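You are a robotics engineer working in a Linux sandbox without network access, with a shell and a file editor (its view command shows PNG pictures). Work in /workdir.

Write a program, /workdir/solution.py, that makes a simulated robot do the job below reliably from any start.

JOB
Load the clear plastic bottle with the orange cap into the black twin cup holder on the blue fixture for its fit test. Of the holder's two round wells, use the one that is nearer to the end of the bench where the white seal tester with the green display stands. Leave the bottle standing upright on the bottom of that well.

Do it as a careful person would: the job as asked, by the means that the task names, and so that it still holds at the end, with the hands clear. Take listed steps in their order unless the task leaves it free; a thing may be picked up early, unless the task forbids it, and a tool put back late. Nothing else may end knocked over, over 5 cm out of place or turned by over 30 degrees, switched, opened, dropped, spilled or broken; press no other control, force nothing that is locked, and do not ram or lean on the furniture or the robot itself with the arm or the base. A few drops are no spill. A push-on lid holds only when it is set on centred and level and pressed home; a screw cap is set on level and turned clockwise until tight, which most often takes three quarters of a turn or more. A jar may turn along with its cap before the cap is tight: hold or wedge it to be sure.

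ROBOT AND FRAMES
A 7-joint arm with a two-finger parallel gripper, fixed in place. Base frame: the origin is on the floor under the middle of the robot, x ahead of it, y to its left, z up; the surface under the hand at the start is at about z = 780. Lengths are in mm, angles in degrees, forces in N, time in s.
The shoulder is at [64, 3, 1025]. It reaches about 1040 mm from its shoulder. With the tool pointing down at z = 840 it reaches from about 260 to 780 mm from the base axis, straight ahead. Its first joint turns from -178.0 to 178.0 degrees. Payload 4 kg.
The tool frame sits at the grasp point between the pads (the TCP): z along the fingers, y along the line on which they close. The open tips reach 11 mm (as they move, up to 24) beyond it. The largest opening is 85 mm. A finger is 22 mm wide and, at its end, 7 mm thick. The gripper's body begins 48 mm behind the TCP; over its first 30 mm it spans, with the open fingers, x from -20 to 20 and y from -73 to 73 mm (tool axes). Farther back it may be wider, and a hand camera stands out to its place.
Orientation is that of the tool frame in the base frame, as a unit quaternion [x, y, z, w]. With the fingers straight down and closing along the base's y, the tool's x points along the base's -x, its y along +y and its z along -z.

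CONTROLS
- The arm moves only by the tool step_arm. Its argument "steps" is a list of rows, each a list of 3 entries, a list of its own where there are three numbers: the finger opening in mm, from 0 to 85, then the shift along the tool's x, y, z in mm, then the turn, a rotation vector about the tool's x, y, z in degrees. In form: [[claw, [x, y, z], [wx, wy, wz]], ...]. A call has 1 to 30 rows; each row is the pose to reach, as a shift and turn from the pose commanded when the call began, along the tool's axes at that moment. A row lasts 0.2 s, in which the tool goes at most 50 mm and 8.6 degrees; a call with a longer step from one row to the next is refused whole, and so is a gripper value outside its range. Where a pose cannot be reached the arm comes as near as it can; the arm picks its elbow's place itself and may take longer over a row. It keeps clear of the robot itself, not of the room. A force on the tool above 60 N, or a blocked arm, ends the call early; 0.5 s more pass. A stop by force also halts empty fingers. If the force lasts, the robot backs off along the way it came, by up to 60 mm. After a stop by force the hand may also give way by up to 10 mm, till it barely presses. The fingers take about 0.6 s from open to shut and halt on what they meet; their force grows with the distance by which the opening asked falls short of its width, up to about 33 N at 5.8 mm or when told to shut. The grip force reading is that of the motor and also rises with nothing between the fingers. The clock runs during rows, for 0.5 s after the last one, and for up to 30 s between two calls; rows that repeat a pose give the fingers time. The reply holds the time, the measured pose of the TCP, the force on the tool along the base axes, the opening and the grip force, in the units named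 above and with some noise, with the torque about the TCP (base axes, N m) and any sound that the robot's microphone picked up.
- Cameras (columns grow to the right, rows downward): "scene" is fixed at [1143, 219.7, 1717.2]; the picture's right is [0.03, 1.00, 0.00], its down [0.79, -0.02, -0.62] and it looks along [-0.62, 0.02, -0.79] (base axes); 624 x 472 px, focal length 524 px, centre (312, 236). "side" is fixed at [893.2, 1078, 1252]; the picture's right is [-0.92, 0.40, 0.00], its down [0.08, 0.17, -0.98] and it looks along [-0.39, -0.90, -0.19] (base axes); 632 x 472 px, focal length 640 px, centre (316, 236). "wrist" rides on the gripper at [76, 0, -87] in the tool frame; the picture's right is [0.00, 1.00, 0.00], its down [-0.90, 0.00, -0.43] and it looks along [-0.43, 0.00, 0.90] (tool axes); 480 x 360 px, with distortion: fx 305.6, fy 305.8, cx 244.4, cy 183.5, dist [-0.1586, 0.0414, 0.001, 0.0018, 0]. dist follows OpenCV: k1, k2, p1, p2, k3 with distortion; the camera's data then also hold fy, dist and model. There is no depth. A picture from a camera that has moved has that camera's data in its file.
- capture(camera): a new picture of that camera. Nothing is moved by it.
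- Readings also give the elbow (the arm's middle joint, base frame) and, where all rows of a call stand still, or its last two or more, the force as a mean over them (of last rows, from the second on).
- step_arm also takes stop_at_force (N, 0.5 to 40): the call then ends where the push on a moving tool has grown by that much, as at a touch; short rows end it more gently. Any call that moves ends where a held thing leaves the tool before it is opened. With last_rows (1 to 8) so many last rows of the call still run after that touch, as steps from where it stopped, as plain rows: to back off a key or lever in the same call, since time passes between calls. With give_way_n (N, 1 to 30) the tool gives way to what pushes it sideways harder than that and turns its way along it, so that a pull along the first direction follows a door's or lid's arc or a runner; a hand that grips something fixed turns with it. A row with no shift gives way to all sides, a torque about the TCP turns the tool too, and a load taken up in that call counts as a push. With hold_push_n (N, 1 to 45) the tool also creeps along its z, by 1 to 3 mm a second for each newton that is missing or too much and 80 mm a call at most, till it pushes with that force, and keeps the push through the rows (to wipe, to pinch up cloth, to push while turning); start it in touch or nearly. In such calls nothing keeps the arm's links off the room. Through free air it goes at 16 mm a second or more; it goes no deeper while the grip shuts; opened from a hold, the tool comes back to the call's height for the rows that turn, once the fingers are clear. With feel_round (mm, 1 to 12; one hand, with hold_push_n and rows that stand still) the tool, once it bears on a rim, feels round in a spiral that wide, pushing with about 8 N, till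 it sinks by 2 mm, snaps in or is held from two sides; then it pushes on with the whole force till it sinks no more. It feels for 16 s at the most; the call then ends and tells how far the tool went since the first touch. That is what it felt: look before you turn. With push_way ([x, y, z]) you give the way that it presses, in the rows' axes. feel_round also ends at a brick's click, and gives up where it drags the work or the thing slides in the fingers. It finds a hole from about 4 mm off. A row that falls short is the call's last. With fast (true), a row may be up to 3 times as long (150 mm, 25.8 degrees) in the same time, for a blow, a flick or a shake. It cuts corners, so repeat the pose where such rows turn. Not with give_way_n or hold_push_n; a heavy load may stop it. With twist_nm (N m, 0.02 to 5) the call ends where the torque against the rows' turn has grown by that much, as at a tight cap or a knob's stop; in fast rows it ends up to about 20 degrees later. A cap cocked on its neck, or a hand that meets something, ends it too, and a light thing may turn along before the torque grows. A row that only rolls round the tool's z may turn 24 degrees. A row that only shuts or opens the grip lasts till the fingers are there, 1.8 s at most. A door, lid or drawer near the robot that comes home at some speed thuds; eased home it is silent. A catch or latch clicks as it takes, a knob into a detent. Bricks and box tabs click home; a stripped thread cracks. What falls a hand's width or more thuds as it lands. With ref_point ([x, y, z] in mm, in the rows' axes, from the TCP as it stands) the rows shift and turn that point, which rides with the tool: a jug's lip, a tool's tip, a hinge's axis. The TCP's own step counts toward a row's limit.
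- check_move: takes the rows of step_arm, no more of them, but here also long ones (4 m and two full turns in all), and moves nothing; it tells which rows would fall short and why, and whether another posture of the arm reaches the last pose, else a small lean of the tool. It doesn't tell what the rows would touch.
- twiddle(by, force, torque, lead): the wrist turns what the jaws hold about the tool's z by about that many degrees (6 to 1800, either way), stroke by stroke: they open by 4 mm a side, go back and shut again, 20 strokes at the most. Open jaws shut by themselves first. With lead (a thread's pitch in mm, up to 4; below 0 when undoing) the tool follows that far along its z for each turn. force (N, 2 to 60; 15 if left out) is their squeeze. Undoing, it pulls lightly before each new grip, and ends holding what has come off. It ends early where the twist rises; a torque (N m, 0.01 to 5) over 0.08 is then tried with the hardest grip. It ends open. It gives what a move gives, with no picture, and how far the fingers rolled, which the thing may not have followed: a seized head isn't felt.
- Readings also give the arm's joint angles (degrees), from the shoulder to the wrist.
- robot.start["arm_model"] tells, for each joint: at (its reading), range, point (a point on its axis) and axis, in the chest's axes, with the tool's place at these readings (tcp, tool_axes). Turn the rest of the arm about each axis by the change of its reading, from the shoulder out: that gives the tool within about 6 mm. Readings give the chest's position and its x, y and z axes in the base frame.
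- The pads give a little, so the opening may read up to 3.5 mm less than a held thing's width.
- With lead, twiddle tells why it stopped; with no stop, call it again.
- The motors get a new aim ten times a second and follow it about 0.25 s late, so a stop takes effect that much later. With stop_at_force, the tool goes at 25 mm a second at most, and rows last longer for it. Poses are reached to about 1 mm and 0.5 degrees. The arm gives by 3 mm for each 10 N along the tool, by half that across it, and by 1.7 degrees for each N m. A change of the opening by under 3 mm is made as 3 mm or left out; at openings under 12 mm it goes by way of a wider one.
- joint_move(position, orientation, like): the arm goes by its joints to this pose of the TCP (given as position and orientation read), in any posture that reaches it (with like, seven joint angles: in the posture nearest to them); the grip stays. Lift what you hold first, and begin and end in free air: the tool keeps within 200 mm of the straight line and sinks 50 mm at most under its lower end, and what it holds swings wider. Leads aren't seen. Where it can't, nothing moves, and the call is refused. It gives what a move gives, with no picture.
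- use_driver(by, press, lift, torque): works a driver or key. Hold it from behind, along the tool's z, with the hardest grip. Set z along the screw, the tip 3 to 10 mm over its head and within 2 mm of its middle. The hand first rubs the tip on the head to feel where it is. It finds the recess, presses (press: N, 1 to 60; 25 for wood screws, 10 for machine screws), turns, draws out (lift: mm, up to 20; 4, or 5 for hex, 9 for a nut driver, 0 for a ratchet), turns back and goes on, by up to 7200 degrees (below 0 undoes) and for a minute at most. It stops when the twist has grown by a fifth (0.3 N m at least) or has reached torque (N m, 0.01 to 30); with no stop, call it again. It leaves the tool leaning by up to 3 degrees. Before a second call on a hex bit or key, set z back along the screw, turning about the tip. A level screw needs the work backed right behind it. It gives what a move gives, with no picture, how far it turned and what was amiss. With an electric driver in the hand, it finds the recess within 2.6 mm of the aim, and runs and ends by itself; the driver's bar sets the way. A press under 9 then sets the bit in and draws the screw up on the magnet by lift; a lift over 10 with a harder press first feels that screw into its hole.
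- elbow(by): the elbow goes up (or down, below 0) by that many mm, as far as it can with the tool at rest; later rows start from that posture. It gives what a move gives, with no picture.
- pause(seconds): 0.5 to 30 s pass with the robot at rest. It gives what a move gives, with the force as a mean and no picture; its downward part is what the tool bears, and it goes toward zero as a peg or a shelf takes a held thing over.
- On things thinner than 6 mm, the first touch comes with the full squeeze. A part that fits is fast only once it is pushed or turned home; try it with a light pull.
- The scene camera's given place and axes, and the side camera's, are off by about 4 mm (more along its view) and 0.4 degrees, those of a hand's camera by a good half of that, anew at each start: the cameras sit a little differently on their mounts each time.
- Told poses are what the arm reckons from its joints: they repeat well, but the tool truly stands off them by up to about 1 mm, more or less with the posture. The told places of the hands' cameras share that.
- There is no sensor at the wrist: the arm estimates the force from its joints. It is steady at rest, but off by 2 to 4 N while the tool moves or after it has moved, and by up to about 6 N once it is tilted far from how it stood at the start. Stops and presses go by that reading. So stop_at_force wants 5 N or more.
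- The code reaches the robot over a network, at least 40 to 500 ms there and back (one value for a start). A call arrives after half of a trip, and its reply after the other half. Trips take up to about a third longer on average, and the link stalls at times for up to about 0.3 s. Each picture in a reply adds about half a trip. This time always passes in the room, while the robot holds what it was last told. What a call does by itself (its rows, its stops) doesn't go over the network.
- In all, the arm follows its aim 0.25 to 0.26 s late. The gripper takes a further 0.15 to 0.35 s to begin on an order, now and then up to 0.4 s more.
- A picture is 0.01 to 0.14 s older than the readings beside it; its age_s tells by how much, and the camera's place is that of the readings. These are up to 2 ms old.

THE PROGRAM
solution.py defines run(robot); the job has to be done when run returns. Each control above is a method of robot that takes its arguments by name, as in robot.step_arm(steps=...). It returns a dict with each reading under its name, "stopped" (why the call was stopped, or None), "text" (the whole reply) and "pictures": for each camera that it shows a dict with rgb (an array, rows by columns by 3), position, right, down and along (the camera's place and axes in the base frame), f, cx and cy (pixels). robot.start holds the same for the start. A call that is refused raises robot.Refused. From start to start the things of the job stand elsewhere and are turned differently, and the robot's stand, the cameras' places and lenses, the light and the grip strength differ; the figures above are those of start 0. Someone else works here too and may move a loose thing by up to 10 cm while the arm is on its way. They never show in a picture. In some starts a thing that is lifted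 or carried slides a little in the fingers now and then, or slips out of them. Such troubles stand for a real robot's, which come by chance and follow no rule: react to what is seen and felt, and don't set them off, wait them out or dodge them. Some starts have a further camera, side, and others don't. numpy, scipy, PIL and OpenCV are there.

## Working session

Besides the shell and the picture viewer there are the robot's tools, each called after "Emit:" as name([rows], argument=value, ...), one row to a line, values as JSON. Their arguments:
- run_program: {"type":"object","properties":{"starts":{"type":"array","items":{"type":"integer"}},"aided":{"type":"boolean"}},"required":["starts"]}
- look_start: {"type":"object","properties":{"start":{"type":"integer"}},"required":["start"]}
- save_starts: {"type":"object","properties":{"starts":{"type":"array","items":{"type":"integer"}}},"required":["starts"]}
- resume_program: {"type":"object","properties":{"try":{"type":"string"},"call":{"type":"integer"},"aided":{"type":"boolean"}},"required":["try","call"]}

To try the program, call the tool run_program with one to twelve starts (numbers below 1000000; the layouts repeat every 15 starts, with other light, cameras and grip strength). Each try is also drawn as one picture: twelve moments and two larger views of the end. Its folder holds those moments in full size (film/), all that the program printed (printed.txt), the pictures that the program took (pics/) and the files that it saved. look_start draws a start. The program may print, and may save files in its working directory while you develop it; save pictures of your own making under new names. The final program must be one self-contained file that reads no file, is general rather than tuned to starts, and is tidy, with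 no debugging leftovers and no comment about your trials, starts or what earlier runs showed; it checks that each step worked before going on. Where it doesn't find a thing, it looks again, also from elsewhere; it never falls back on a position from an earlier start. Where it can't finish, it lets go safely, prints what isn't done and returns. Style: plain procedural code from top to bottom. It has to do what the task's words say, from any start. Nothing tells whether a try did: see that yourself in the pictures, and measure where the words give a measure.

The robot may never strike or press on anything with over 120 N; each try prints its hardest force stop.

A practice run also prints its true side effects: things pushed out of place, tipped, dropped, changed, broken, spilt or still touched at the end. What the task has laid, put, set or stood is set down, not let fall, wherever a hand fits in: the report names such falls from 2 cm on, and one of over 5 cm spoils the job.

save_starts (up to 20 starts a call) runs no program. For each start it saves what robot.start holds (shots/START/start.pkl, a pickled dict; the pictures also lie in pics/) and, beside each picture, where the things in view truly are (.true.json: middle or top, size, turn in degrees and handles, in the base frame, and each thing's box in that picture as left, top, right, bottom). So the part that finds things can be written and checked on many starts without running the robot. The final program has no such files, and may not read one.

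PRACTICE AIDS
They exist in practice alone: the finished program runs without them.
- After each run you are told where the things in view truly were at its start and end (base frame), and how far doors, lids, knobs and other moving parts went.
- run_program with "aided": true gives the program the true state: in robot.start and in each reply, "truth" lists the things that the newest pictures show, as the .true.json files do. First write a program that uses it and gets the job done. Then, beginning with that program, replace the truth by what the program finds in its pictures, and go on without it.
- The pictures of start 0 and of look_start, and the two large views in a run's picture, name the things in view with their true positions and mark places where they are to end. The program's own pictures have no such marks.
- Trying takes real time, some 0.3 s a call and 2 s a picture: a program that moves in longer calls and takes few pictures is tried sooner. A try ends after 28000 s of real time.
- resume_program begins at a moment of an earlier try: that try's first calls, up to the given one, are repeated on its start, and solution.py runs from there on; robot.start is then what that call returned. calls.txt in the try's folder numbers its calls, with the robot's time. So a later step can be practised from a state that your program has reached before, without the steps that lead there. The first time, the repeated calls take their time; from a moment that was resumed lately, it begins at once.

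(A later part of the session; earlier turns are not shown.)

```bash
cd /workdir && ls . src dev runs | head -100 && cat dev/build.sh && cat src/a_head.py && cat src/b_vision.py
```

```text
.:
dev
pics
runs
shots
solution.py
src
start0

dev:
aided1.py
build.sh
cam.py
clean.py
explore1.py
kin.py
logmont.py
mont.py
showlog.py
test_cap.py
trace.py
vis.py

runs:
002_start0
003_start0
003_start12
003_start3
004_start3
005_start0
005_start1
005_start10
005_start11
005_start12
005_start2
005_start4
005_start5
005_start6
005_start7
005_start8
005_start9

src:
a_head.py
b_vision.py
c_motion.py
d_job.py
#!/bin/bash
# usage: build.sh [extra files...]
cd /workdir; cat src/a_head.py src/b_vision.py src/c_motion.py src/d_job.py > dev/clean.py; cat dev/clean.py "$@" > solution.py
"""Stand the orange-capped bottle in the well of the twin cup holder that is nearer to the seal tester.

Lengths are in mm and angles in degrees, in the robot's base frame. The holder stands too high and too
far out for a hand that points down, so the bottle is held by its cap with the hand slanting forward.
"""
from types import SimpleNamespace

import cv2
import numpy as np
from scipy import ndimage, optimize
from scipy.spatial.transform import Rotation

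UP = np.array([0.0, 0.0, 1.0])
NOMINAL_BENCH = 780.0

# The bottle. Its place is given by the middle of its cap and by its axis, from foot to cap.
CAP_RADIUS = 20.9
CAP_HEIGHT = 20.0
CAP_ABOVE_FOOT = 184.0
BODY_RADIUS = 36.5

# The holder, and a cylinder round its middle that holds the fixture's posts and levers.
WELL_RADIUS = 43.0
WELL_SPACING = 99.0
WELL_DEPTH = 80.0
RIM_ABOVE_BENCH = 236.0
FIXTURE_RADIUS = 225.0
FIXTURE_ABOVE_RIM = 35.0

DISPLAY_ABOVE_BENCH = 50.0

# The hand: its openings, the edges of an open pad in the tool frame, and balls (x, y, z, radius) that cover it.
OPEN, SHUT = 85.0, 0.0
PAD_TIP, PAD_FLANK = 9.7, -9.3
HAND_BALLS = np.array([[0, -47, 8, 13], [0, 47, 8, 13], [0, -50, -50, 25], [0, 50, -50, 25], [76, 0, -95, 30],
                       [0, 0, -100, 60], [0, 0, -170, 55], [0, 0, -240, 55], [0, 0, -310, 55]], float)
GRIP_PITCH = 30.0
GRIP_ABOVE_CAP = 1.0
TOUCH = 5.0


# ---------------------------------------------------------------- geometry and cameras

def unit(v):
    return v / np.linalg.norm(v, axis=-1, keepdims=True)


def level(azimuth):
    """The level unit vector of this azimuth."""
    return np.array([np.cos(np.radians(azimuth)), np.sin(np.radians(azimuth)), 0.0])


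def azimuth_of(v):
    return np.degrees(np.arctan2(v[1], v[0]))


def circle(count):
    angles = np.linspace(0, 2 * np.pi, count, endpoint=False)
    return np.column_stack([np.cos(angles), np.sin(angles)])


def pinhole(picture, points):
    """Where points lie in an ideal camera of focal length 1, and their depths."""
    offset = points - picture["position"]
    depth = offset @ picture["along"]
    across = np.stack([offset @ picture["right"], offset @ picture["down"]], -1)
    return across / np.maximum(depth, 1.0)[..., None], depth


def lens(picture):
    focal = np.array([picture["f"], picture.get("fy", picture["f"])])
    return focal, np.array([picture["cx"], picture["cy"]]), np.array(picture.get("dist", np.zeros(5)), float)


def project(picture, points):
    """The pixels of points; those behind the camera or far out of its view land off the picture."""
    ideal, depth = pinhole(picture, points)
    focal, centre, (k1, k2, p1, p2, k3) = lens(picture)
    x, y = ideal[..., 0], ideal[..., 1]
    r = x * x + y * y
    gain = 1 + k1 * r + k2 * r ** 2 + k3 * r ** 3
    bent = np.stack([x * gain + 2 * p1 * x * y + p2 * (r + 2 * x * x),
                     y * gain + 2 * p2 * x * y + p1 * (r + 2 * y * y)], -1)
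    return np.where(((depth > 1) & (r < 2))[..., None], bent * focal + centre, -1000.0)


def undistort(picture, pixels):
    focal, centre, dist = lens(picture)
    bent = ((np.reshape(pixels, (-1, 2)) - centre) / focal)[:, None]
    until = (cv2.TERM_CRITERIA_COUNT, 20, 0)
    return cv2.undistortPointsIter(bent, np.eye(3), dist, None, None, until)[:, 0]


def ray(picture, ideal):
    return unit(ideal[0] * picture["right"] + ideal[1] * picture["down"] + picture["along"])


def at_height(origin, direction, z):
    return origin + direction * (z - origin[2]) / min(direction[2], -0.01)


def sample(image, pixels, outside=0.0):
    return ndimage.map_coordinates(image, [pixels[..., 1], pixels[..., 0]], order=1, cval=outside)


def channels(picture, blur=0.8):
    """Red, green and blue, and the brightness of the light things in the picture."""
    rgb = cv2.GaussianBlur(picture["rgb"].astype(np.float32), (0, 0), blur)
    return rgb[..., 0], rgb[..., 1], rgb[..., 2], float(np.percentile(rgb[..., 1], 90))


def blobs(mask, least):
    """The connected patches of a mask that have at least so many pixels."""
    count, labels, stats, _ = cv2.connectedComponentsWithStats(mask.astype(np.uint8))
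    return [labels == i for i in range(1, count) if stats[i, cv2.CC_STAT_AREA] >= least]


def plane_grid(xs, ys, z):
    x, y = np.meshgrid(xs, ys, indexing="ij")
    return np.stack([x, y, np.full(x.shape, z)], -1)


def camera_axes(picture):
    return np.array([picture["right"], picture["down"], picture["along"]])


def camera_offset(pictures, tool_position, tool_axes):
    """How far the hand camera sits off its told place, along its own axes, and how clearly that showed.

    The open fingers stand still in all the pictures, while the room behind them blurs in their mean.
    The tool's pose is that of the first picture.
    """
    camera = pictures[0]
    grey = np.log(ndimage.gaussian_filter(np.mean([p["rgb"] for p in pictures], axis=(0, 3)), 0.7) + 10)
    pad = [[x, 0, PAD_TIP] for x in np.linspace(-6, 7, 20)] + [[PAD_FLANK, 0, z] for z in np.linspace(-22, 0, 20)]
    edge = np.vstack([np.add(pad, [0, side * OPEN / 2, 0]) for side in (-1, 1)])
    outward = np.array(([[0, 0, 1]] * 20 + [[-1, 0, 0]] * 20) * 2)

    def contrast(offset, gap):
        origin = tool_position - (offset @ camera_axes(camera))[..., None, :]
        outer, inner = [sample(grey, project(camera, origin + (edge + side * gap * outward) @ tool_axes.T))
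                        for side in (1, -1)]
        steps = np.tanh(outer - inner).reshape(*offset.shape[:-1], 4, -1).mean(-1)
        return np.sqrt(np.maximum(steps, 0)).mean(-1)

    trials = np.mgrid[-8:9:1.0, -8:9:1.0, -16:17:1.0].reshape(3, -1).T
    offset = trials[contrast(trials, 1.2).argmax()]
    fit = optimize.minimize(lambda trial: -contrast(trial, 0.7), offset, method="Nelder-Mead",
                            options={"initial_simplex": np.vstack([offset, offset + 0.7 * np.eye(3)]), "xatol": 0.03})
    return fit.x, -fit.fun


def corrected(picture, offset):
    return {**picture, "position": picture["position"] + offset @ camera_axes(picture)}


# ---------------------------------------------------------------- seeing the holder

def rough_holder(picture, bench):
    """A black patch at the holder's height with blue under it, or None."""
    red, green, blue, light = channels(picture)
    is_blue = (blue > 1.6 * red + 8) & (blue > 1.3 * green)
    is_black = (np.maximum(red, blue) < 0.3 * light) & ~is_blue
    grid = plane_grid(np.arange(150, 1150, 10.0), np.arange(-900, 900, 10.0), bench + RIM_ABOVE_BENCH)
    black = ndimage.gaussian_filter(sample(is_black.astype(float), project(picture, grid)), 5)
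    posts = ndimage.gaussian_filter(sample(is_blue.astype(float), project(picture, grid - 100 * UP)), 12)
    score = black * np.minimum(posts / 0.05, 1)
    best = np.unravel_index(score.argmax(), score.shape)
    return grid[best] if score[best] > 0.35 else None


def black_shades(picture):
    """The picture with its dark shades stretched, and how far each pixel counts as part of a black thing."""
    red, green, blue, light = channels(picture, 1.0)
    grey = (red + green + blue) * 60 / light
    black = ndimage.minimum_filter((grey < 75) & (blue < red + 15), 5)
    return np.sqrt(grey + 2), black.astype(float)


def well_pair(place):
    """The middles of the two rims for a holder at x, y, z and azimuth."""
    return [place[:3] + side * level(place[3]) * WELL_SPACING / 2 for side in (-1, 1)]


def search_wells(picture, near):
    """The holder's x, y, z and azimuth from the best pair of dark rings round a rough place."""
    shade, black = black_shades(picture)
    step, span = 2.0, np.arange(-200, 201, 2.0)
    reach = np.arange(-25, 26) * step
    dx, dy = np.meshgrid(reach, reach, indexing="ij")
    radius = np.hypot(dx, dy) + 1e-6
    ring = np.exp(-0.5 * ((radius - WELL_RADIUS) / 2.0) ** 2)
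    ring /= ring.sum()
    best_score, best_place = -np.inf, None
    for rise in np.arange(-45, 46, 15.0):
        grid = plane_grid(near[0] + span, near[1] + span, near[2] + rise)
        pixels = project(picture, grid)
        gx, gy = np.gradient(ndimage.gaussian_filter(sample(shade, pixels), 0.8))
        weight = ndimage.minimum_filter(sample(black, pixels), 3) / (np.hypot(gx, gy) + 0.15)
        rings = (cv2.filter2D(gx * weight, -1, ring * dx / radius)
                 + cv2.filter2D(gy * weight, -1, ring * dy / radius))
        for azimuth in range(0, 180, 3):
            half = np.round(level(azimuth)[:2] * WELL_SPACING / 2 / step).astype(int)
            one, other = np.roll(rings, half, (0, 1)), np.roll(rings, -half, (0, 1))
            pair = one + other + np.minimum(one, other)
            top = np.unravel_index(pair.argmax(), pair.shape)
            if pair[top] > best_score:
                best_score, best_place = pair[top], np.append(grid[top], azimuth)
    return best_place


def fit_wells(pictures, place):
    """Fit both rims to all pictures. Gives the holder's place and the contrast of its fainter rim."""
    shades = [black_shades(picture) for picture in pictures]
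    outward = np.column_stack([circle(90), np.zeros(90)])

    def contrasts(trial, gap):
        rims = np.array(well_pair(trial))[:, None]
        total = np.zeros(2)
        for picture, (shade, black) in zip(pictures, shades):
            outer = project(picture, rims + outward * (WELL_RADIUS + gap))
            inner = project(picture, rims + outward * (WELL_RADIUS - gap))
            total += (np.tanh(sample(shade, outer) - sample(shade, inner)) * sample(black, outer)).mean(1)
        return total / len(pictures)

    for gap in (4.0, 1.5):
        simplex = np.vstack([place, place + gap * np.eye(4)])
        place = optimize.minimize(lambda trial: -contrasts(trial, gap).sum(), place, method="Nelder-Mead",
                                  options={"initial_simplex": simplex, "xatol": 0.05, "fatol": 1e-4}).x
    return place, contrasts(place, 2.5).min()


# ---------------------------------------------------------------- seeing the seal tester

def see_display(picture, bench):
    """Where the tester's display is, a bright green strip beside a white housing, or None."""
    red, green, blue, light = channels(picture)
    excess = green - np.maximum(red, blue)
    white = (np.minimum(red, blue) > 0.7 * green) & (np.abs(red - green) < 0.2 * green) & (green > 0.75 * light)
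    is_green = ndimage.binary_closing((excess > 0.1 * light) & (excess > 0.15 * green))
    for blob in blobs(is_green, 15):
        rows, columns = np.nonzero(blob)
        narrow, long = np.sqrt(np.linalg.eigvalsh(np.cov(columns, rows)) + 0.1)
        around = ndimage.distance_transform_edt(~blob) < 12
        if long > 2 * narrow and np.percentile(green[blob], 90) > 0.6 * light and white[around].mean() > 0.1:
            direction = ray(picture, undistort(picture, [columns.mean(), rows.mean()])[0])
            place = at_height(picture["position"], direction, bench + DISPLAY_ABOVE_BENCH)
            if np.hypot(place[0], place[1]) < 2500:
                return place
    return None


# ---------------------------------------------------------------- seeing the bottle

def orange_outlines(picture):
    """The outline of each orange patch, as points of the ideal camera."""
    red, green, blue, _ = channels(picture, 0.7)
    chroma = red - blue
    orange = (chroma > 0.48 * red + 6) & (green > 0.3 * red) & (green < 0.68 * red)
    spokes, across = circle(48), np.linspace(-3, 3, 25)
    outlines = []
    for blob in blobs(ndimage.binary_fill_holes(ndimage.binary_closing(orange)), 40):
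        middle = np.array(ndimage.center_of_mass(blob))[::-1]
        along = np.arange(0, 2 * np.sqrt(blob.sum()), 0.5)
        inside = sample(blob.astype(float), middle + spokes[:, None] * along[:, None]) > 0.5
        radii = (inside * along).max(1)
        profile = sample(chroma, middle + spokes[:, None] * (radii[:, None] + across)[..., None], np.nan)
        high, low = profile[:, :3].mean(1), profile[:, -3:].mean(1)
        sharp = np.isfinite(profile).all(1) & (high > low + 12)
        if sharp.sum() >= 24:
            share = ((profile[sharp] - low[sharp, None]) / (high - low)[sharp, None]).clip(0, 1).mean(1)
            edge = radii[sharp] + across[0] + share * (across[-1] - across[0])
            outlines.append(undistort(picture, middle + spokes[sharp] * edge[:, None]))
    return outlines


def cap_misfit(picture, outline, cap, axis):
    """How far each point of an outline is off for a cap at this place, in the ideal camera.

    The shaded side of the cap may not look orange, so the outline may run anywhere between the edge of
    the cap's top and its whole silhouette.
    """
    first = unit(np.cross(axis, [0.6, 0.7, 0.3]))
    ring = CAP_RADIUS * circle(32) @ np.array([first, np.cross(axis, first)])
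    normals = circle(90).T
    top, base = [(pinhole(picture, cap + ring + side * axis * CAP_HEIGHT / 2)[0] @ normals).max(0)
                 for side in (1, -1)]
    beyond_top = (outline @ normals - top).max(1)
    beyond_all = (outline @ normals - np.maximum(top, base)).max(1)
    return 0.96 * (np.maximum(beyond_all, 0) + np.minimum(beyond_top, 0)) + 0.04 * beyond_all


def fit_cap(sightings, cap, axis):
    """Fit the cap's middle to pairs of picture and outline. Also gives the mean misfit in mm."""
    def misfit(middle):
        return np.concatenate([cap_misfit(picture, outline, middle, axis) * np.linalg.norm(cap - picture["position"])
                               for picture, outline in sightings])

    fit = optimize.least_squares(misfit, cap, loss="soft_l1", f_scale=0.2, x_scale=10.0, max_nfev=60)
    return fit.x, np.abs(fit.fun).mean()


def rough_caps(picture, bench):
    """The orange patches that could be the cap by their size and place, as (rough middle, outline)."""
    found = []
    for outline in orange_outlines(picture):
        spread = outline @ circle(36).T
        widths = spread.max(0) - spread.min(0)
        middle = (outline.max(0) + outline.min(0)) / 2
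        cap = picture["position"] + ray(picture, middle) * 2.1 * CAP_RADIUS / widths.max() * np.sqrt(1 + middle @ middle)
        slack = 0.12 * np.linalg.norm(cap - picture["position"])
        if (widths.min() > 0.35 * widths.max() and np.hypot(cap[0], cap[1]) < 1050
                and bench + BODY_RADIUS - slack < cap[2] < bench + RIM_ABOVE_BENCH + CAP_ABOVE_FOOT + slack):
            found.append((cap, outline))
    return found


def body_contrast(picture, cap, axes):
    """For each axis, how well the two flanks of the bottle's body show as edges in the picture."""
    grey = np.log(channels(picture)[1] + 10)
    middles = cap - axes[:, None] * np.linspace(50, 170, 25)[:, None]
    sideways = unit(np.cross(axes[:, None], middles - picture["position"]))
    flanks = []
    for side in (-1, 1):
        outer, inner = [sample(grey, project(picture, middles + side * sideways * (BODY_RADIUS + gap)), np.nan)
                        for gap in (3, -3)]
        flanks.append(np.nan_to_num(np.tanh((outer - inner) / 0.25)).mean(1))
    return np.minimum(*flanks) + np.mean(flanks, 0)


def fit_fallen(sightings, cap, bench):
    """The cap's middle and the axis of a bottle that does not stand, and how well its body shows."""
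    axes = np.array([level(azimuth) * np.cos(rise) + UP * np.sin(rise)
                     for rise in np.radians(np.arange(-12, 91, 3)) for azimuth in np.arange(0, 360, 1.5)])
    for _ in range(2):
        foot = cap[2] - CAP_ABOVE_FOOT * axes[:, 2] - BODY_RADIUS * np.sqrt(1 - axes[:, 2] ** 2)
        on_bench = cap[2] < bench + BODY_RADIUS + 7
        possible = axes[np.abs(axes[:, 2]) < 0.01] if on_bench else axes[foot > bench - 10]
        contrast = np.mean([body_contrast(picture, cap, possible) for picture, _ in sightings], 0)
        axis = possible[contrast.argmax()]
        cap, _ = fit_cap(sightings, cap, axis)
    return cap, axis, contrast.max()
```

```bash
cd /workdir && cat src/c_motion.py && cat src/d_job.py && cat dev/trace.py
```

```text
# ---------------------------------------------------------------- planning postures

def read_arm(start):
    """The arm's joints in the base frame."""
    model, chest, origin = start["arm_model"], np.array(start["chest axes"]), np.array(start["chest position"])
    points = np.array(model["point"]) @ chest + origin
    return SimpleNamespace(at=np.array(model["at"]), limits=np.array(model["range"]), points=points,
                           directions=unit(np.array(model["axis"]) @ chest),
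                           tcp=np.array(model["tcp"]) @ chest + origin, axes=(np.array(model["tool_axes"]) @ chest).T,
                           shoulder=np.array([points[0, 0], points[0, 1], points[1, 2]]))


def forward(arm, angles):
    """The tool's position and axes, and each joint's point and direction, at these joint angles."""
    turn, shift, points, directions = np.eye(3), np.zeros(3), [], []
    for point, direction, angle in zip(arm.points, arm.directions, np.radians(angles - arm.at)):
        points.append(turn @ point + shift)
        directions.append(turn @ direction)
        joint = cv2.Rodrigues(directions[-1] * angle)[0]
        turn, shift = joint @ turn, joint @ (shift - points[-1]) + points[-1]
    return turn @ arm.tcp + shift, turn @ arm.axes, np.array(points), np.array(directions)


def solve_joints(arm, position, axes, swivel):
    """Joint angles for a pose with the elbow up, the third joint given and the wrist bent forward, or None."""
    wrist = position + axes @ HAND_BALLS[-1, :3]
    angles = np.array([azimuth_of(wrist - arm.shoulder) + 0.7 * swivel, 20, swivel, 90, 0, 60, 0])
    for _ in range(60):
        tcp, facing, points, directions = forward(arm, angles)
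        error = np.append(position - tcp, 300 * Rotation.from_matrix(axes @ facing.T).as_rotvec())
        if np.linalg.norm(error) < 1:
            if angles[5] < 0:
                angles[4:] = angles[4] + 180, -angles[5], angles[6] + 180
            return (angles + 180) % 360 - 180
        jacobian = np.vstack([np.cross(directions, tcp - points).T, 300 * directions.T])
        jacobian[:, 2] = 0
        step = np.degrees(jacobian.T @ np.linalg.solve(jacobian @ jacobian.T + 100 * np.eye(6), error))
        angles += step * min(1, 25 / np.abs(step).max())
        angles[3] = np.clip(angles[3], 5, 160)
    return None


def posture(arm, position, axes):
    """The joint angles for a pose that keep farthest from the joints' ends, and their strain."""
    best = None, np.inf
    for swivel in (0, 35, -35, 70, -70):
        angles = solve_joints(arm, position, axes, swivel)
        if angles is None:
            continue
        room = np.minimum(angles - arm.limits[:, 0], arm.limits[:, 1] - angles)
        strain = np.maximum(20 - room, 0).sum() + max(20 - angles[5], 0) + abs(swivel) / 3
        if room.min() > 2 and strain < best[1]:
            best = angles, strain
        if best[1] < 12:
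            break
    return best


def crowding(job, position, axes):
    """A cost for how near the hand comes to the bench, the fixture and the arm's own base."""
    balls, radii = position + HAND_BALLS[:, :3] @ axes.T, HAND_BALLS[:, 3]
    to_bench = balls[:, 2] - job.bench - radii
    to_base = np.linalg.norm((balls - job.arm.shoulder)[:, :2], axis=1) - 60 - radii
    to_fixture = np.maximum(np.linalg.norm((balls - job.holder)[:, :2], axis=1) - FIXTURE_RADIUS,
                            balls[:, 2] - job.holder[2] - FIXTURE_ABOVE_RIM) - radii
    if min(to_bench.min(), to_base.min()) < 0:
        return np.inf
    behind = max(job.arm.shoulder[0] + 60 - balls[-1, 0], 0)
    return np.maximum(30 - to_bench, 0).sum() + np.maximum(40 - np.minimum(to_base, to_fixture), 0).sum() + behind


def hand_axes(heading, pitch, axis=UP):
    """The tool's axes when it points along a heading, pitched down, with its camera on the axis's side."""
    z = heading * np.cos(np.radians(pitch)) - axis * np.sin(np.radians(pitch))
    x = heading * np.sin(np.radians(pitch)) + axis * np.cos(np.radians(pitch))
    return np.column_stack([x, np.cross(z, x), z])


def easiest(job, choices):
    """Of choices (cost, tool axes, positions), the axes with which the arm reaches all positions best."""
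    best_cost, best_axes = np.inf, None
    for cost, axes, positions in sorted(choices, key=lambda choice: choice[0]):
        cost += max(crowding(job, position, axes) for position in positions)
        for position in positions:
            if cost < best_cost:
                cost += posture(job.arm, position, axes)[1]
        if cost < best_cost:
            best_cost, best_axes = cost, axes
    return best_axes


def grip_axes(job, cap, axis, heights=(120,)):
    """The best way to hold the hand on a cap here, and at some heights over it, or None."""
    outward = level(azimuth_of(cap - job.arm.shoulder))
    first = outward if axis[2] > 0.7 else -UP
    first = unit(first - axis * (first @ axis))
    choices = []
    for turn in range(-120, 121, 10):
        axes = hand_axes(Rotation.from_rotvec(axis * turn, degrees=True).apply(first), GRIP_PITCH, axis)
        cost = abs(turn) / 5 + (15 if turn * job.side < 0 else 0)
        choices.append((cost, axes, [cap] + [cap + UP * height for height in heights]))
    return easiest(job, choices)


def viewpoint(job, point, axes, distance):
    """Where the tool stands for its camera to see a point straight ahead from this distance."""
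    return point - axes @ (job.camera_place + distance * job.camera_view)


# ---------------------------------------------------------------- moving

def tool_pose(job):
    return np.array(job.now["position"], float), Rotation.from_quat(job.now["orientation"]).as_matrix()


def holding(job):
    return 30 < job.now["grip_width"] < 50


def clear_height(job):
    """The height from which the tool, with what hangs from it, passes over everything on the bench."""
    return job.bench + RIM_ABOVE_BENCH + FIXTURE_ABOVE_RIM + (CAP_ABOVE_FOOT + 20 if holding(job) else 85)


def glide(job, position, axes, speed=130.0, **limits):
    """Move in a straight line with the grip as it is. Tells whether the tool got there."""
    start, facing = tool_pose(job)
    shift = facing.T @ (position - start)
    turn = Rotation.from_matrix(facing.T @ axes).as_rotvec(degrees=True)
    rows = int(max(np.linalg.norm(shift) / speed * 5, np.linalg.norm(turn) / 5)) + 2
    if rows > 30:
        halfway = facing @ Rotation.from_rotvec(turn / 2, degrees=True).as_matrix()
        return (glide(job, (start + position) / 2, halfway, speed, **limits)
                and glide(job, position, axes, speed, **limits))
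    shares = np.linspace(0, 1, rows + 1)[1:]
    if not limits:
        shares = shares ** 2 * (3 - 2 * shares)
    job.now = job.robot.step_arm(steps=[[job.grip, (shift * share).tolist(), (turn * share).tolist()]
                                        for share in shares], **limits)
    return not job.now["stopped"] and np.linalg.norm(tool_pose(job)[0] - position) < 10


def set_grip(job, opening):
    job.grip = opening
    job.now = job.robot.step_arm(steps=[[opening, [0, 0, 0], [0, 0, 0]]] * 2)


def rise(job, height):
    position, axes = tool_pose(job)
    return position[2] > height - 5 or glide(job, np.append(position[:2], height), axes)


def travel(job, position, axes):
    """Go by the joints, high over the bench, to a pose in a planned posture. Tells whether the tool got there."""
    rise(job, clear_height(job))
    above = np.append(position[:2], max(position[2], clear_height(job)))
    angles, _ = posture(job.arm, above, axes)
    if angles is None:
        return False
    try:
        job.now = job.robot.joint_move(position=above.tolist(), like=angles.tolist(),
                                       orientation=Rotation.from_matrix(axes).as_quat().tolist())
    except job.robot.Refused:
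        if not glide(job, above, axes):
            return False
    return not job.now["stopped"] and (above[2] - position[2] < 1 or glide(job, position, axes))


def look(job, camera="wrist"):
    picture = job.robot.capture(camera=camera)["pictures"][camera]
    return corrected(picture, job.offset) if camera == "wrist" else picture


# ---------------------------------------------------------------- finding things

def look_ahead(job, azimuth, reach=480.0):
    """A picture down over the bench from high up at this azimuth, or None if the hand does not get there."""
    position = job.arm.shoulder * [1, 1, 0] + level(azimuth) * reach + UP * (job.bench + 480)
    return look(job) if travel(job, position, hand_axes(level(azimuth), 45)) else None


def view_holder(job):
    """Find the holder and look at it from three sides. Gives its rough place and the pictures."""
    rough = rough_holder(job.robot.start["pictures"]["scene"], job.bench)
    first = [] if rough is None else [azimuth_of(rough - job.arm.shoulder)]
    for azimuth in first + [0, 30, -30, 60]:
        overview = look_ahead(job, azimuth)
        rough = None if overview is None else rough_holder(overview, job.bench)
        if rough is None:
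            continue
        job.open_views.append(overview)
        place, contrast = fit_wells([overview], search_wells(overview, rough))
        middle = place[:3] if contrast > 0.4 else rough
        pictures = []
        for turn, distance in ((0, 310), (18, 260), (-18, 260)):
            axes = hand_axes(level(azimuth_of(middle - job.arm.shoulder) + turn), 45)
            glide(job, viewpoint(job, middle, axes, distance), axes)
            pictures.append(look(job))
        place, contrast = fit_wells(pictures, search_wells(pictures[0], middle))
        if contrast > 0.35:
            return place, pictures
    raise RuntimeError("the holder's two wells were not found")


def find_tester(job):
    """Look along the bench to either side of the holder until the tester's display shows."""
    ahead = azimuth_of(job.holder - job.arm.shoulder)
    for swing, reach, height in ((35, 480, 620), (25, 560, 520), (45, 400, 700)):
        for side in (1, -1):
            position = job.arm.shoulder * [1, 1, 0] + level(ahead + side * swing) * reach + UP * (job.bench + height)
            if travel(job, position, hand_axes(level(side * 72), 8)):
                job.open_views.append(look(job))
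                tester = see_display(job.open_views[-1], job.bench)
                if tester is not None:
                    return tester
    raise RuntimeError("the seal tester was not found, so the right well is not known")


def calibrate_camera(job):
    """Set the hand camera's offset from the pictures so far, with more of the bare bench if need be."""
    start = job.robot.start
    pose = np.array(start["position"]), Rotation.from_quat(start["orientation"]).as_matrix()
    for azimuth in (45, 65, None):
        offset, clarity = camera_offset(job.open_views, *pose)
        if clarity > 0.45:
            job.offset = offset
            return
        picture = None if azimuth is None else look_ahead(job, azimuth, 380)
        job.open_views += [] if picture is None else [picture] * 3


def standing_height(job, cap):
    """The height that the cap has when the bottle stands here: in a well, or else on the bench."""
    in_well = any(np.linalg.norm((cap - well)[:2]) < 25 for well in job.wells)
    return (job.holder[2] - WELL_DEPTH if in_well else job.bench) + CAP_ABOVE_FOOT


def sight_cap(job, near, within):
    """Take a picture and give it with the rough middle and the outline of the cap near a place, or None."""
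    picture = look(job)
    found = [item for item in rough_caps(picture, job.bench) if np.linalg.norm(item[0] - near) < within]
    return (picture, *min(found, key=lambda item: np.linalg.norm(item[0] - near))) if found else None


def measure_cap(job, near, axis, within=40.0):
    """The middle of the cap near a place, from one new picture, or None."""
    sighting = sight_cap(job, near, within + 25)
    if sighting is None:
        return None
    picture, rough, outline = sighting
    cap, misfit = fit_cap([(picture, outline)], rough, axis)
    return cap if misfit < 0.7 and np.linalg.norm(cap - near) < within else None


def inspect(job, rough):
    """Look at a likely cap from nearby. Gives the cap's middle and the bottle's axis, or None."""
    axes = grip_axes(job, rough, UP) if rough[2] > job.bench + 120 else None
    if axes is None:
        choices = [(abs(turn) / 5, hand_axes(level(azimuth_of(rough - job.arm.shoulder) + turn), pitch))
                   for turn in range(-90, 91, 15) for pitch in (55, 35)]
        axes = easiest(job, [(cost, axes, [viewpoint(job, rough, axes, 460)]) for cost, axes in choices])
    if axes is None:
        return None
    if not travel(job, viewpoint(job, rough, axes, max(380, 1.1 * (job.bench + 450 - rough[2]))), axes):
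        return None
    sighting = sight_cap(job, rough, 220)
    if sighting is None:
        return None
    picture, rough, outline = sighting
    cap, misfit = fit_cap([(picture, outline)], rough, UP)
    if misfit < 0.5 and abs(cap[2] - standing_height(job, cap)) < 15:
        return cap, UP
    sightings = []
    for side in (-1, 1):
        position = viewpoint(job, rough, axes, 400) + side * 70 * axes[:, 1]
        glide(job, np.append(position[:2], max(position[2], clear_height(job))), axes)
        sighting = sight_cap(job, rough, 120)
        if sighting is not None:
            sightings.append((sighting[0], sighting[2]))
    if len(sightings) < 2:
        sightings.append((picture, outline))
    cap, axis, contrast = fit_fallen(sightings, fit_cap(sightings, rough, UP)[0], job.bench)
    return (cap, axis) if contrast > 0.3 else None


def likely_caps(job, pictures):
    """Rough places of the cap from far views, those first that fit a standing or a lying bottle."""
    ranked = []
    for picture in pictures:
        for cap, _ in rough_caps(picture, job.bench):
            distance = np.linalg.norm(cap - picture["position"])
            direction = (cap - picture["position"]) / distance
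            heights = job.bench + np.array([CAP_ABOVE_FOOT, BODY_RADIUS, CAP_ABOVE_FOOT + RIM_ABOVE_BENCH - WELL_DEPTH])
            places = [at_height(picture["position"], direction, height) for height in heights]
            if abs(standing_height(job, places[2]) - heights[2]) > 1:
                places.pop()
            place = min(places, key=lambda other: np.linalg.norm(other - cap))
            doubt = np.linalg.norm(place - cap) / distance
            ranked.append((doubt, place if doubt < 0.08 else cap))
    return [place for _, place in sorted(ranked, key=lambda item: item[0])][:3]


def find_bottle(job):
    """The cap's middle and the bottle's axis: looked for where it was, then from afar, then all over the bench."""
    if job.last_seen is not None:
        found = inspect(job, job.last_seen)
        if found:
            return found
    for azimuth, reach in ((None, None), (30, 400), (65, 400), (0, 330), (-30, 400), (50, 600), (0, 620), (-25, 580)):
        near_view = look(job) if azimuth is None else look_ahead(job, azimuth, reach)
        for pictures in ([] if near_view is None else [near_view], [look(job, "scene")]):
            for rough in likely_caps(job, pictures):
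                found = inspect(job, rough)
                if found:
                    return found
    raise RuntimeError("the bottle was not found within reach")


# ---------------------------------------------------------------- handling the bottle

def take_hold(job, cap, axis):
    """Close the fingers on the cap, looking again before each step. Tells whether they hold it."""
    job.last_seen = cap
    axes = grip_axes(job, cap, axis)
    if axes is None:
        raise RuntimeError("the hand cannot get at the bottle's cap")
    in_line = Rotation.from_matrix(tool_pose(job)[1].T @ axes).magnitude() < np.radians(25)
    if not in_line and not travel(job, cap + UP * 120, axes):
        return False
    for standoff in (UP * 120, UP * 22 - 45 * axes[:, 2], axis * GRIP_ABOVE_CAP):
        if in_line and standoff[2] > 100:
            continue
        for _ in range(3):
            limits = {"stop_at_force": 12} if np.linalg.norm(standoff) < 10 else {}
            if not glide(job, cap + standoff, axes, 100, **limits):
                return False
            seen = measure_cap(job, cap, axis, 130)
            if seen is None:
                return False
            job.last_seen, moved = seen, np.linalg.norm(seen - cap)
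            if moved > 20:
                return False
            cap = seen
            if np.linalg.norm(tool_pose(job)[0] - cap - standoff) < max(2.0, 0.1 * np.linalg.norm(standoff)):
                break
    set_grip(job, SHUT)
    position, facing = tool_pose(job)
    job.cap_in_hand = facing.T @ (cap - position) * [1, 0, 1]
    return holding(job)


def cap_place(job):
    position, facing = tool_pose(job)
    return position + facing @ job.cap_in_hand


def check_hold(job, axis=UP):
    """See where the cap sits in the fingers now. Tells whether it is still there."""
    seen = measure_cap(job, cap_place(job), axis, 20) if holding(job) else None
    if seen is not None:
        position, facing = tool_pose(job)
        job.cap_in_hand = facing.T @ (seen - position) * [1, 0, 1]
    return holding(job)


def carry(job, cap, axes, speed=130.0, **limits):
    """Bring the held cap to a place. Tells whether it got there, still held."""
    return glide(job, cap - axes @ job.cap_in_hand, axes, speed, **limits) and holding(job)


def carry_over(job, foot, axes):
    """Lift the bottle clear of the fixture and bring it, upright, over a place for its foot."""
    above = np.append(foot[:2], clear_height(job))
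    if not rise(job, above[2]) and not holding(job):
        return False
    if not carry(job, above, axes) and not (holding(job) and travel(job, above - axes @ job.cap_in_hand, axes)):
        return False
    return check_hold(job)


def lower_onto(job, foot, axes):
    """Lower the bottle till it touches. Tells whether its foot is then at the height of this place."""
    cap = foot + UP * CAP_ABOVE_FOOT
    for _ in range(3):
        before = cap_place(job)[2]
        if before < cap[2] + 9 or carry(job, cap + UP * 7, axes, 25, stop_at_force=TOUCH):
            carry(job, cap - UP * 8, axes, 8, stop_at_force=TOUCH)
        if not check_hold(job):
            return False
        if cap_place(job)[2] < cap[2] + 4:
            return True
        if cap_place(job)[2] > before - 3:
            break
    return False


def let_go(job):
    """Open the fingers and draw the hand back from the cap."""
    set_grip(job, OPEN)
    position, axes = tool_pose(job)
    glide(job, position - 70 * axes[:, 2] + 30 * UP, axes, 70)


def turn_upright(job):
    """Lift a bottle that was taken lying and turn it upright in free air. Tells whether it is still held."""
    position, axes = tool_pose(job)
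    free = job.arm.shoulder * [1, 1, 0] + level(azimuth_of(position - job.arm.shoulder)) * 350
    free[2] = clear_height(job) + 20
    rise(job, job.holder[2] + FIXTURE_ABOVE_RIM + 70)
    if holding(job):
        glide(job, free, axes)
    upright = grip_axes(job, free, UP, ())
    return holding(job) and upright is not None and travel(job, free, upright) and check_hold(job)


def put_back(job):
    """Stand the bottle on the bench where it stood at first, and let go."""
    axes = grip_axes(job, job.home + UP * CAP_ABOVE_FOOT, UP, (290,))
    if axes is not None and carry_over(job, job.home, axes):
        if carry(job, job.home + UP * (CAP_ABOVE_FOOT + 30), axes, 100):
            lower_onto(job, job.home, axes)
    elif holding(job):
        position, axes = tool_pose(job)
        glide(job, np.append(position[:2], job.bench + BODY_RADIUS), axes, 25, stop_at_force=TOUCH)
    job.last_seen = cap_place(job)
    let_go(job)


def load(job, rim):
    """Stand the held bottle on the bottom of the well with this rim. Tells whether it got there."""
    bottom = rim - UP * WELL_DEPTH
    heading = tool_pose(job)[1][:, 2]
    job.side = 1 if np.cross(cap_place(job) - job.arm.shoulder, heading)[2] > 0 else -1
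    axes = grip_axes(job, bottom + UP * CAP_ABOVE_FOOT, UP, (WELL_DEPTH + FIXTURE_ABOVE_RIM + 20,))
    if axes is None:
        raise RuntimeError("the well is out of reach")
    if not carry_over(job, bottom, axes):
        return False
    ahead, across = level(azimuth_of(axes[:, 2])), axes[:, 1]
    for shift in (0 * ahead, 7 * ahead, -7 * ahead, 14 * ahead, -14 * ahead, 6 * across, -6 * across):
        entry = rim + shift + UP * (CAP_ABOVE_FOOT + 15)
        for _ in range(2):
            if np.linalg.norm(cap_place(job) - entry) > 1.2 and not carry(job, entry, axes, 50):
                return False
        if lower_onto(job, bottom + shift, axes):
            return True
        if not holding(job):
            return False
    return False


def stands_in(job, rim):
    """Look whether the cap is where it has to be with the bottle upright on the bottom of this well."""
    wanted = rim + UP * (CAP_ABOVE_FOOT - WELL_DEPTH)
    axes = tool_pose(job)[1]
    for distance in (260, 200):
        glide(job, viewpoint(job, wanted, axes, distance), axes)
        cap = measure_cap(job, wanted, UP, 60)
        if cap is not None and np.linalg.norm((cap - wanted)[:2]) < 9 and abs(cap[2] - wanted[2]) < 5:
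            return True
    return False


# ---------------------------------------------------------------- the job

def do_job(job):
    place, close_views = view_holder(job)
    job.holder = place[:3]
    tester = find_tester(job)

    calibrate_camera(job)
    place, _ = fit_wells([corrected(picture, job.offset) for picture in close_views], place)
    job.holder, job.wells, job.bench = place[:3], well_pair(place), place[2] - RIM_ABOVE_BENCH
    rim = min(job.wells, key=lambda well: np.linalg.norm(well - tester))

    first = likely_caps(job, [job.robot.start["pictures"]["scene"]])
    job.last_seen = first[0] if first else None
    for _ in range(10):
        cap, axis = find_bottle(job)
        if job.home is None:
            job.home = np.append(cap[:2], job.bench)
        if take_hold(job, cap, axis):
            job.last_seen = None
            if (axis[2] > 0.99 or turn_upright(job)) and load(job, rim):
                job.last_seen = cap_place(job)
                let_go(job)
                if stands_in(job, rim):
                    return
                continue
            if holding(job):
                put_back(job)
                continue
        set_grip(job, OPEN)
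    raise RuntimeError("the bottle could not be seated in ten attempts")


def run(robot):
    start = robot.start
    camera, facing = start["pictures"]["wrist"], Rotation.from_quat(start["orientation"]).as_matrix()
    job = SimpleNamespace(robot=robot, now=start, arm=read_arm(start), grip=OPEN, side=1,
                          camera_place=facing.T @ (camera["position"] - start["position"]),
                          camera_view=facing.T @ camera["along"], offset=np.zeros(3), open_views=[camera],
                          bench=NOMINAL_BENCH, holder=None, wells=None, home=None, last_seen=None, cap_in_hand=None)
    try:
        do_job(job)
        print("Done: the bottle stands upright on the bottom of the well nearer to the seal tester.")
    except (RuntimeError, robot.Refused) as trouble:
        if holding(job):
            put_back(job)
        print(f"Not done: the bottle is not known to stand in its well, because {trouble}.")


import pickle as _pickle, functools as _ft, time as _time
_LOG=[]; _TXT=open('trace.txt','w'); _depth=[0]
def _short(v):
    if isinstance(v,np.ndarray): return str(np.round(v[:,2] if v.shape==(3,3) else v,2 if np.abs(v).max()<=1.01 else 1).tolist()) if v.size<10 else '..'
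    if isinstance(v,(tuple,list)): return '('+','.join(_short(x) for x in v)+')'
    if isinstance(v,dict): return 'pic'
    if isinstance(v,SimpleNamespace): return ''
    if isinstance(v,(float,np.floating)): return f'{v:.2f}'
    return str(v)
def _wrap(name):
    f=globals()[name]
    @_ft.wraps(f)
    def g(*a,**k):
        _depth[0]+=1
        try: r=f(*a,**k)
        finally: _depth[0]-=1
        job=a[0] if a and isinstance(a[0],SimpleNamespace) and hasattr(a[0],'now') else None
        extra=''
        if job is not None and name in('glide','travel','set_grip'):
            n=job.now;extra=f" @{n['time']} {n['position']} w{n['grip_width']} F{n['force']} q{np.round(n['joint angles']).astype(int).tolist()} {(n['stopped'] or '')[:90]} {n.get('sound','')}"
        if job is not None and name=='check_hold': extra=' inhand '+_short(job.cap_in_hand)
        if name=='look': _LOG.append((len(_LOG),r,job.now));extra=f' #{len(_LOG)-1}'
        args=','.join(_short(x) for x in a[1:]) if job is not None else ''
        _TXT.write(' '*_depth[0]+f'{name}({args}) -> {_short(r)}{extra}\n');_TXT.flush()
        return r
    globals()[name]=g
for _n in 'rough_holder fit_wells see_display camera_offset fit_cap fit_fallen glide travel set_grip look view_holder find_tester measure_cap inspect likely_caps find_bottle take_hold check_hold carry_over lower_onto turn_upright put_back load stands_in grip_axes'.split(): _wrap(_n)
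_run=run
def run(robot):
    try: _run(robot)
    finally: _pickle.dump(_LOG,open('looks.pkl','wb'))
```

Emit:
run_program(starts=[0,3])

```text
start 0: the program ran to its end; ended at 69 s after 28 calls; force stops 0; side effects: none; picture: runs/007_start0/film.png
truly, at the start (base frame, mm): plastic bottle middle [456.0, 544.0, 875.0], turned -162.0 degrees; front cup well top [820.0, 112.0, 936.0], turned -129.0 degrees; clamp lever middle [624.0, 55.0, 954.0], turned to 0.0 degrees (shut 0.0, open 75.0); front hold-down finger middle [696.0, 30.0, 1019.0], turned to 0.0 degrees (shut 0.0, open 80.0); black star knob middle [669.0, 73.0, 960.0], turned to 0.0 degrees (shut 0.0, open 270.0); brass thumb screw middle [636.0, 47.0, 921.0], turned to 0.0 degrees (shut 0.0, open 360.0); front probe tip middle [725.0, 96.0, 1004.0], slid to 3.2 (shut 0.0, open 4.0)
truly, at the end (base frame, mm): plastic bottle middle [820.0, 112.0, 1032.0], turned 152.0 degrees; front cup well top [820.0, 112.0, 936.0], turned -129.0 degrees; bottle cap middle [820.0, 112.0, 1121.0], turned 152.0 degrees; front hold-down finger middle [696.0, 30.0, 1019.0], turned to 0.0 degrees (shut 0.0, open 80.0); front probe tip middle [725.0, 96.0, 1004.0], slid to 3.4 (shut 0.0, open 4.0); twin cup holder middle [815.0, 57.0, 969.0], turned -129.0 degrees; left probe tip middle [814.0, 179.0, 1008.0], slid to 2.9 (shut 0.0, open 4.0); black star knob middle [669.0, 73.0, 960.0], turned to 0.0 degrees (shut 0.0, open 270.0); rear hold-down finger middle [900.0, 12.0, 1020.0], turned to -0.0 degrees (shut 0.0, open 80.0); clamp lever middle [624.0, 55.0, 954.0], turned to 0.0 degrees (shut 0.0, open 75.0); rear steel lock screw middle [905.0, -44.0, 964.0], turned to 0.0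 degrees (shut 0.0, open 180.0)
truly, parts that move: clamp lever turns from 0 (shut) to 75 (open) degrees: 0 at the start, 0 to 0 on the way, 0 at the end; front hold-down finger turns from 0 (shut) to 80 (open) degrees: 0 at the start, 0 to 0 on the way, 0 at the end; black star knob turns from 0 (shut) to 270 (open) degrees: 0 at the start, 0 to 0 on the way, 0 at the end; brass thumb screw turns from 0 (shut) to 360 (open) degrees: 0 at the start, 0 to 0 on the way, 0 at the end; front probe tip slides from 0 (shut) to 4 (open) mm: 3.2 at the start, 3.2 to 3.4 on the way, 3.4 at the end; left probe tip slides from 0 (shut) to 4 (open) mm: 3 at the start, 2.9 to 3 on the way, 2.9 at the end; rear hold-down finger turns from 0 (shut) to 80 (open) degrees: -0 at the start, -0 to -0 on the way, -0 at the end; rear steel lock screw turns from 0 (shut) to 180 (open) degrees: 0 at the start, 0 to 0 on the way, 0 at the end
Done: the bottle stands upright on the bottom of the well nearer to the seal tester.

start 3: the program ran to its end; ended at 58 s after 29 calls; force stops 0; side effects: none; picture: runs/007_start3/film.png
truly, at the start (base frame, mm): plastic bottle middle [444.0, 99.0, 875.0], turned -171.0 degrees; front cup well top [870.0, 12.0, 936.0], turned -129.0 degrees; bottle cap middle [444.0, 99.0, 965.0], turned -171.0 degrees; clamp lever middle [674.0, -45.0, 954.0], turned to 0.0 degrees (shut 0.0, open 75.0); black star knob middle [719.0, -27.0, 960.0], turned to 0.0 degrees (shut 0.0, open 270.0); brass thumb screw middle [686.0, -53.0, 921.0], turned to 0.0 degrees (shut 0.0, open 360.0); front hold-down finger middle [746.0, -70.0, 1019.0], turned to 0.0 degrees (shut 0.0, open 80.0)
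truly, at the end (base frame, mm): plastic bottle middle [870.0, 12.0, 1032.0], turned 125.0 degrees; front cup well top [870.0, 12.0, 936.0], turned -129.0 degrees; bottle cap middle [870.0, 12.0, 1121.0], turned 125.0 degrees; front hold-down finger middle [746.0, -70.0, 1019.0], turned to 0.0 degrees (shut 0.0, open 80.0); front probe tip middle [775.0, -4.0, 1004.0], slid to 3.4 (shut 0.0, open 4.0); left probe tip middle [864.0, 79.0, 1008.0], slid to 3.0 (shut 0.0, open 4.0); twin cup holder middle [865.0, -43.0, 969.0], turned -129.0 degrees; black star knob middle [719.0, -27.0, 960.0], turned to 0.0 degrees (shut 0.0, open 270.0); clamp lever middle [674.0, -45.0, 954.0], turned to 0.0 degrees (shut 0.0, open 75.0); rear hold-down finger middle [950.0, -88.0, 1020.0], turned to -0.0 degrees (shut 0.0, open 80.0); brass thumb screw middle [686.0, -53.0, 921.0], turned to 0.0 degrees (shut 0.0, open 360.0); rear steel lock screw middle [955.0, -144.0, 964.0], turned to 0.0 degrees (shut 0.0, open 180.0)
truly, parts that move: clamp lever turns from 0 (shut) to 75 (open) degrees: 0 at the start, 0 to 0 on the way, 0 at the end; black star knob turns from 0 (shut) to 270 (open) degrees: 0 at the start, 0 to 0 on the way, 0 at the end; brass thumb screw turns from 0 (shut) to 360 (open) degrees: 0 at the start, 0 to 0 on the way, 0 at the end; front hold-down finger turns from 0 (shut) to 80 (open) degrees: 0 at the start, 0 to 0 on the way, 0 at the end; front probe tip slides from 0 (shut) to 4 (open) mm: 3.2 at the start, 3.2 to 3.4 on the way, 3.4 at the end; left probe tip slides from 0 (shut) to 4 (open) mm: 3 at the start, 3 to 3 on the way, 3 at the end; rear hold-down finger turns from 0 (shut) to 80 (open) degrees: -0 at the start, -0 to -0 on the way, -0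 at the end; rear steel lock screw turns from 0 (shut) to 180 (open) degrees: 0 at the start, 0 to 0 on the way, 0 at the end
Done: the bottle stands upright on the bottom of the well nearer to the seal tester.
```

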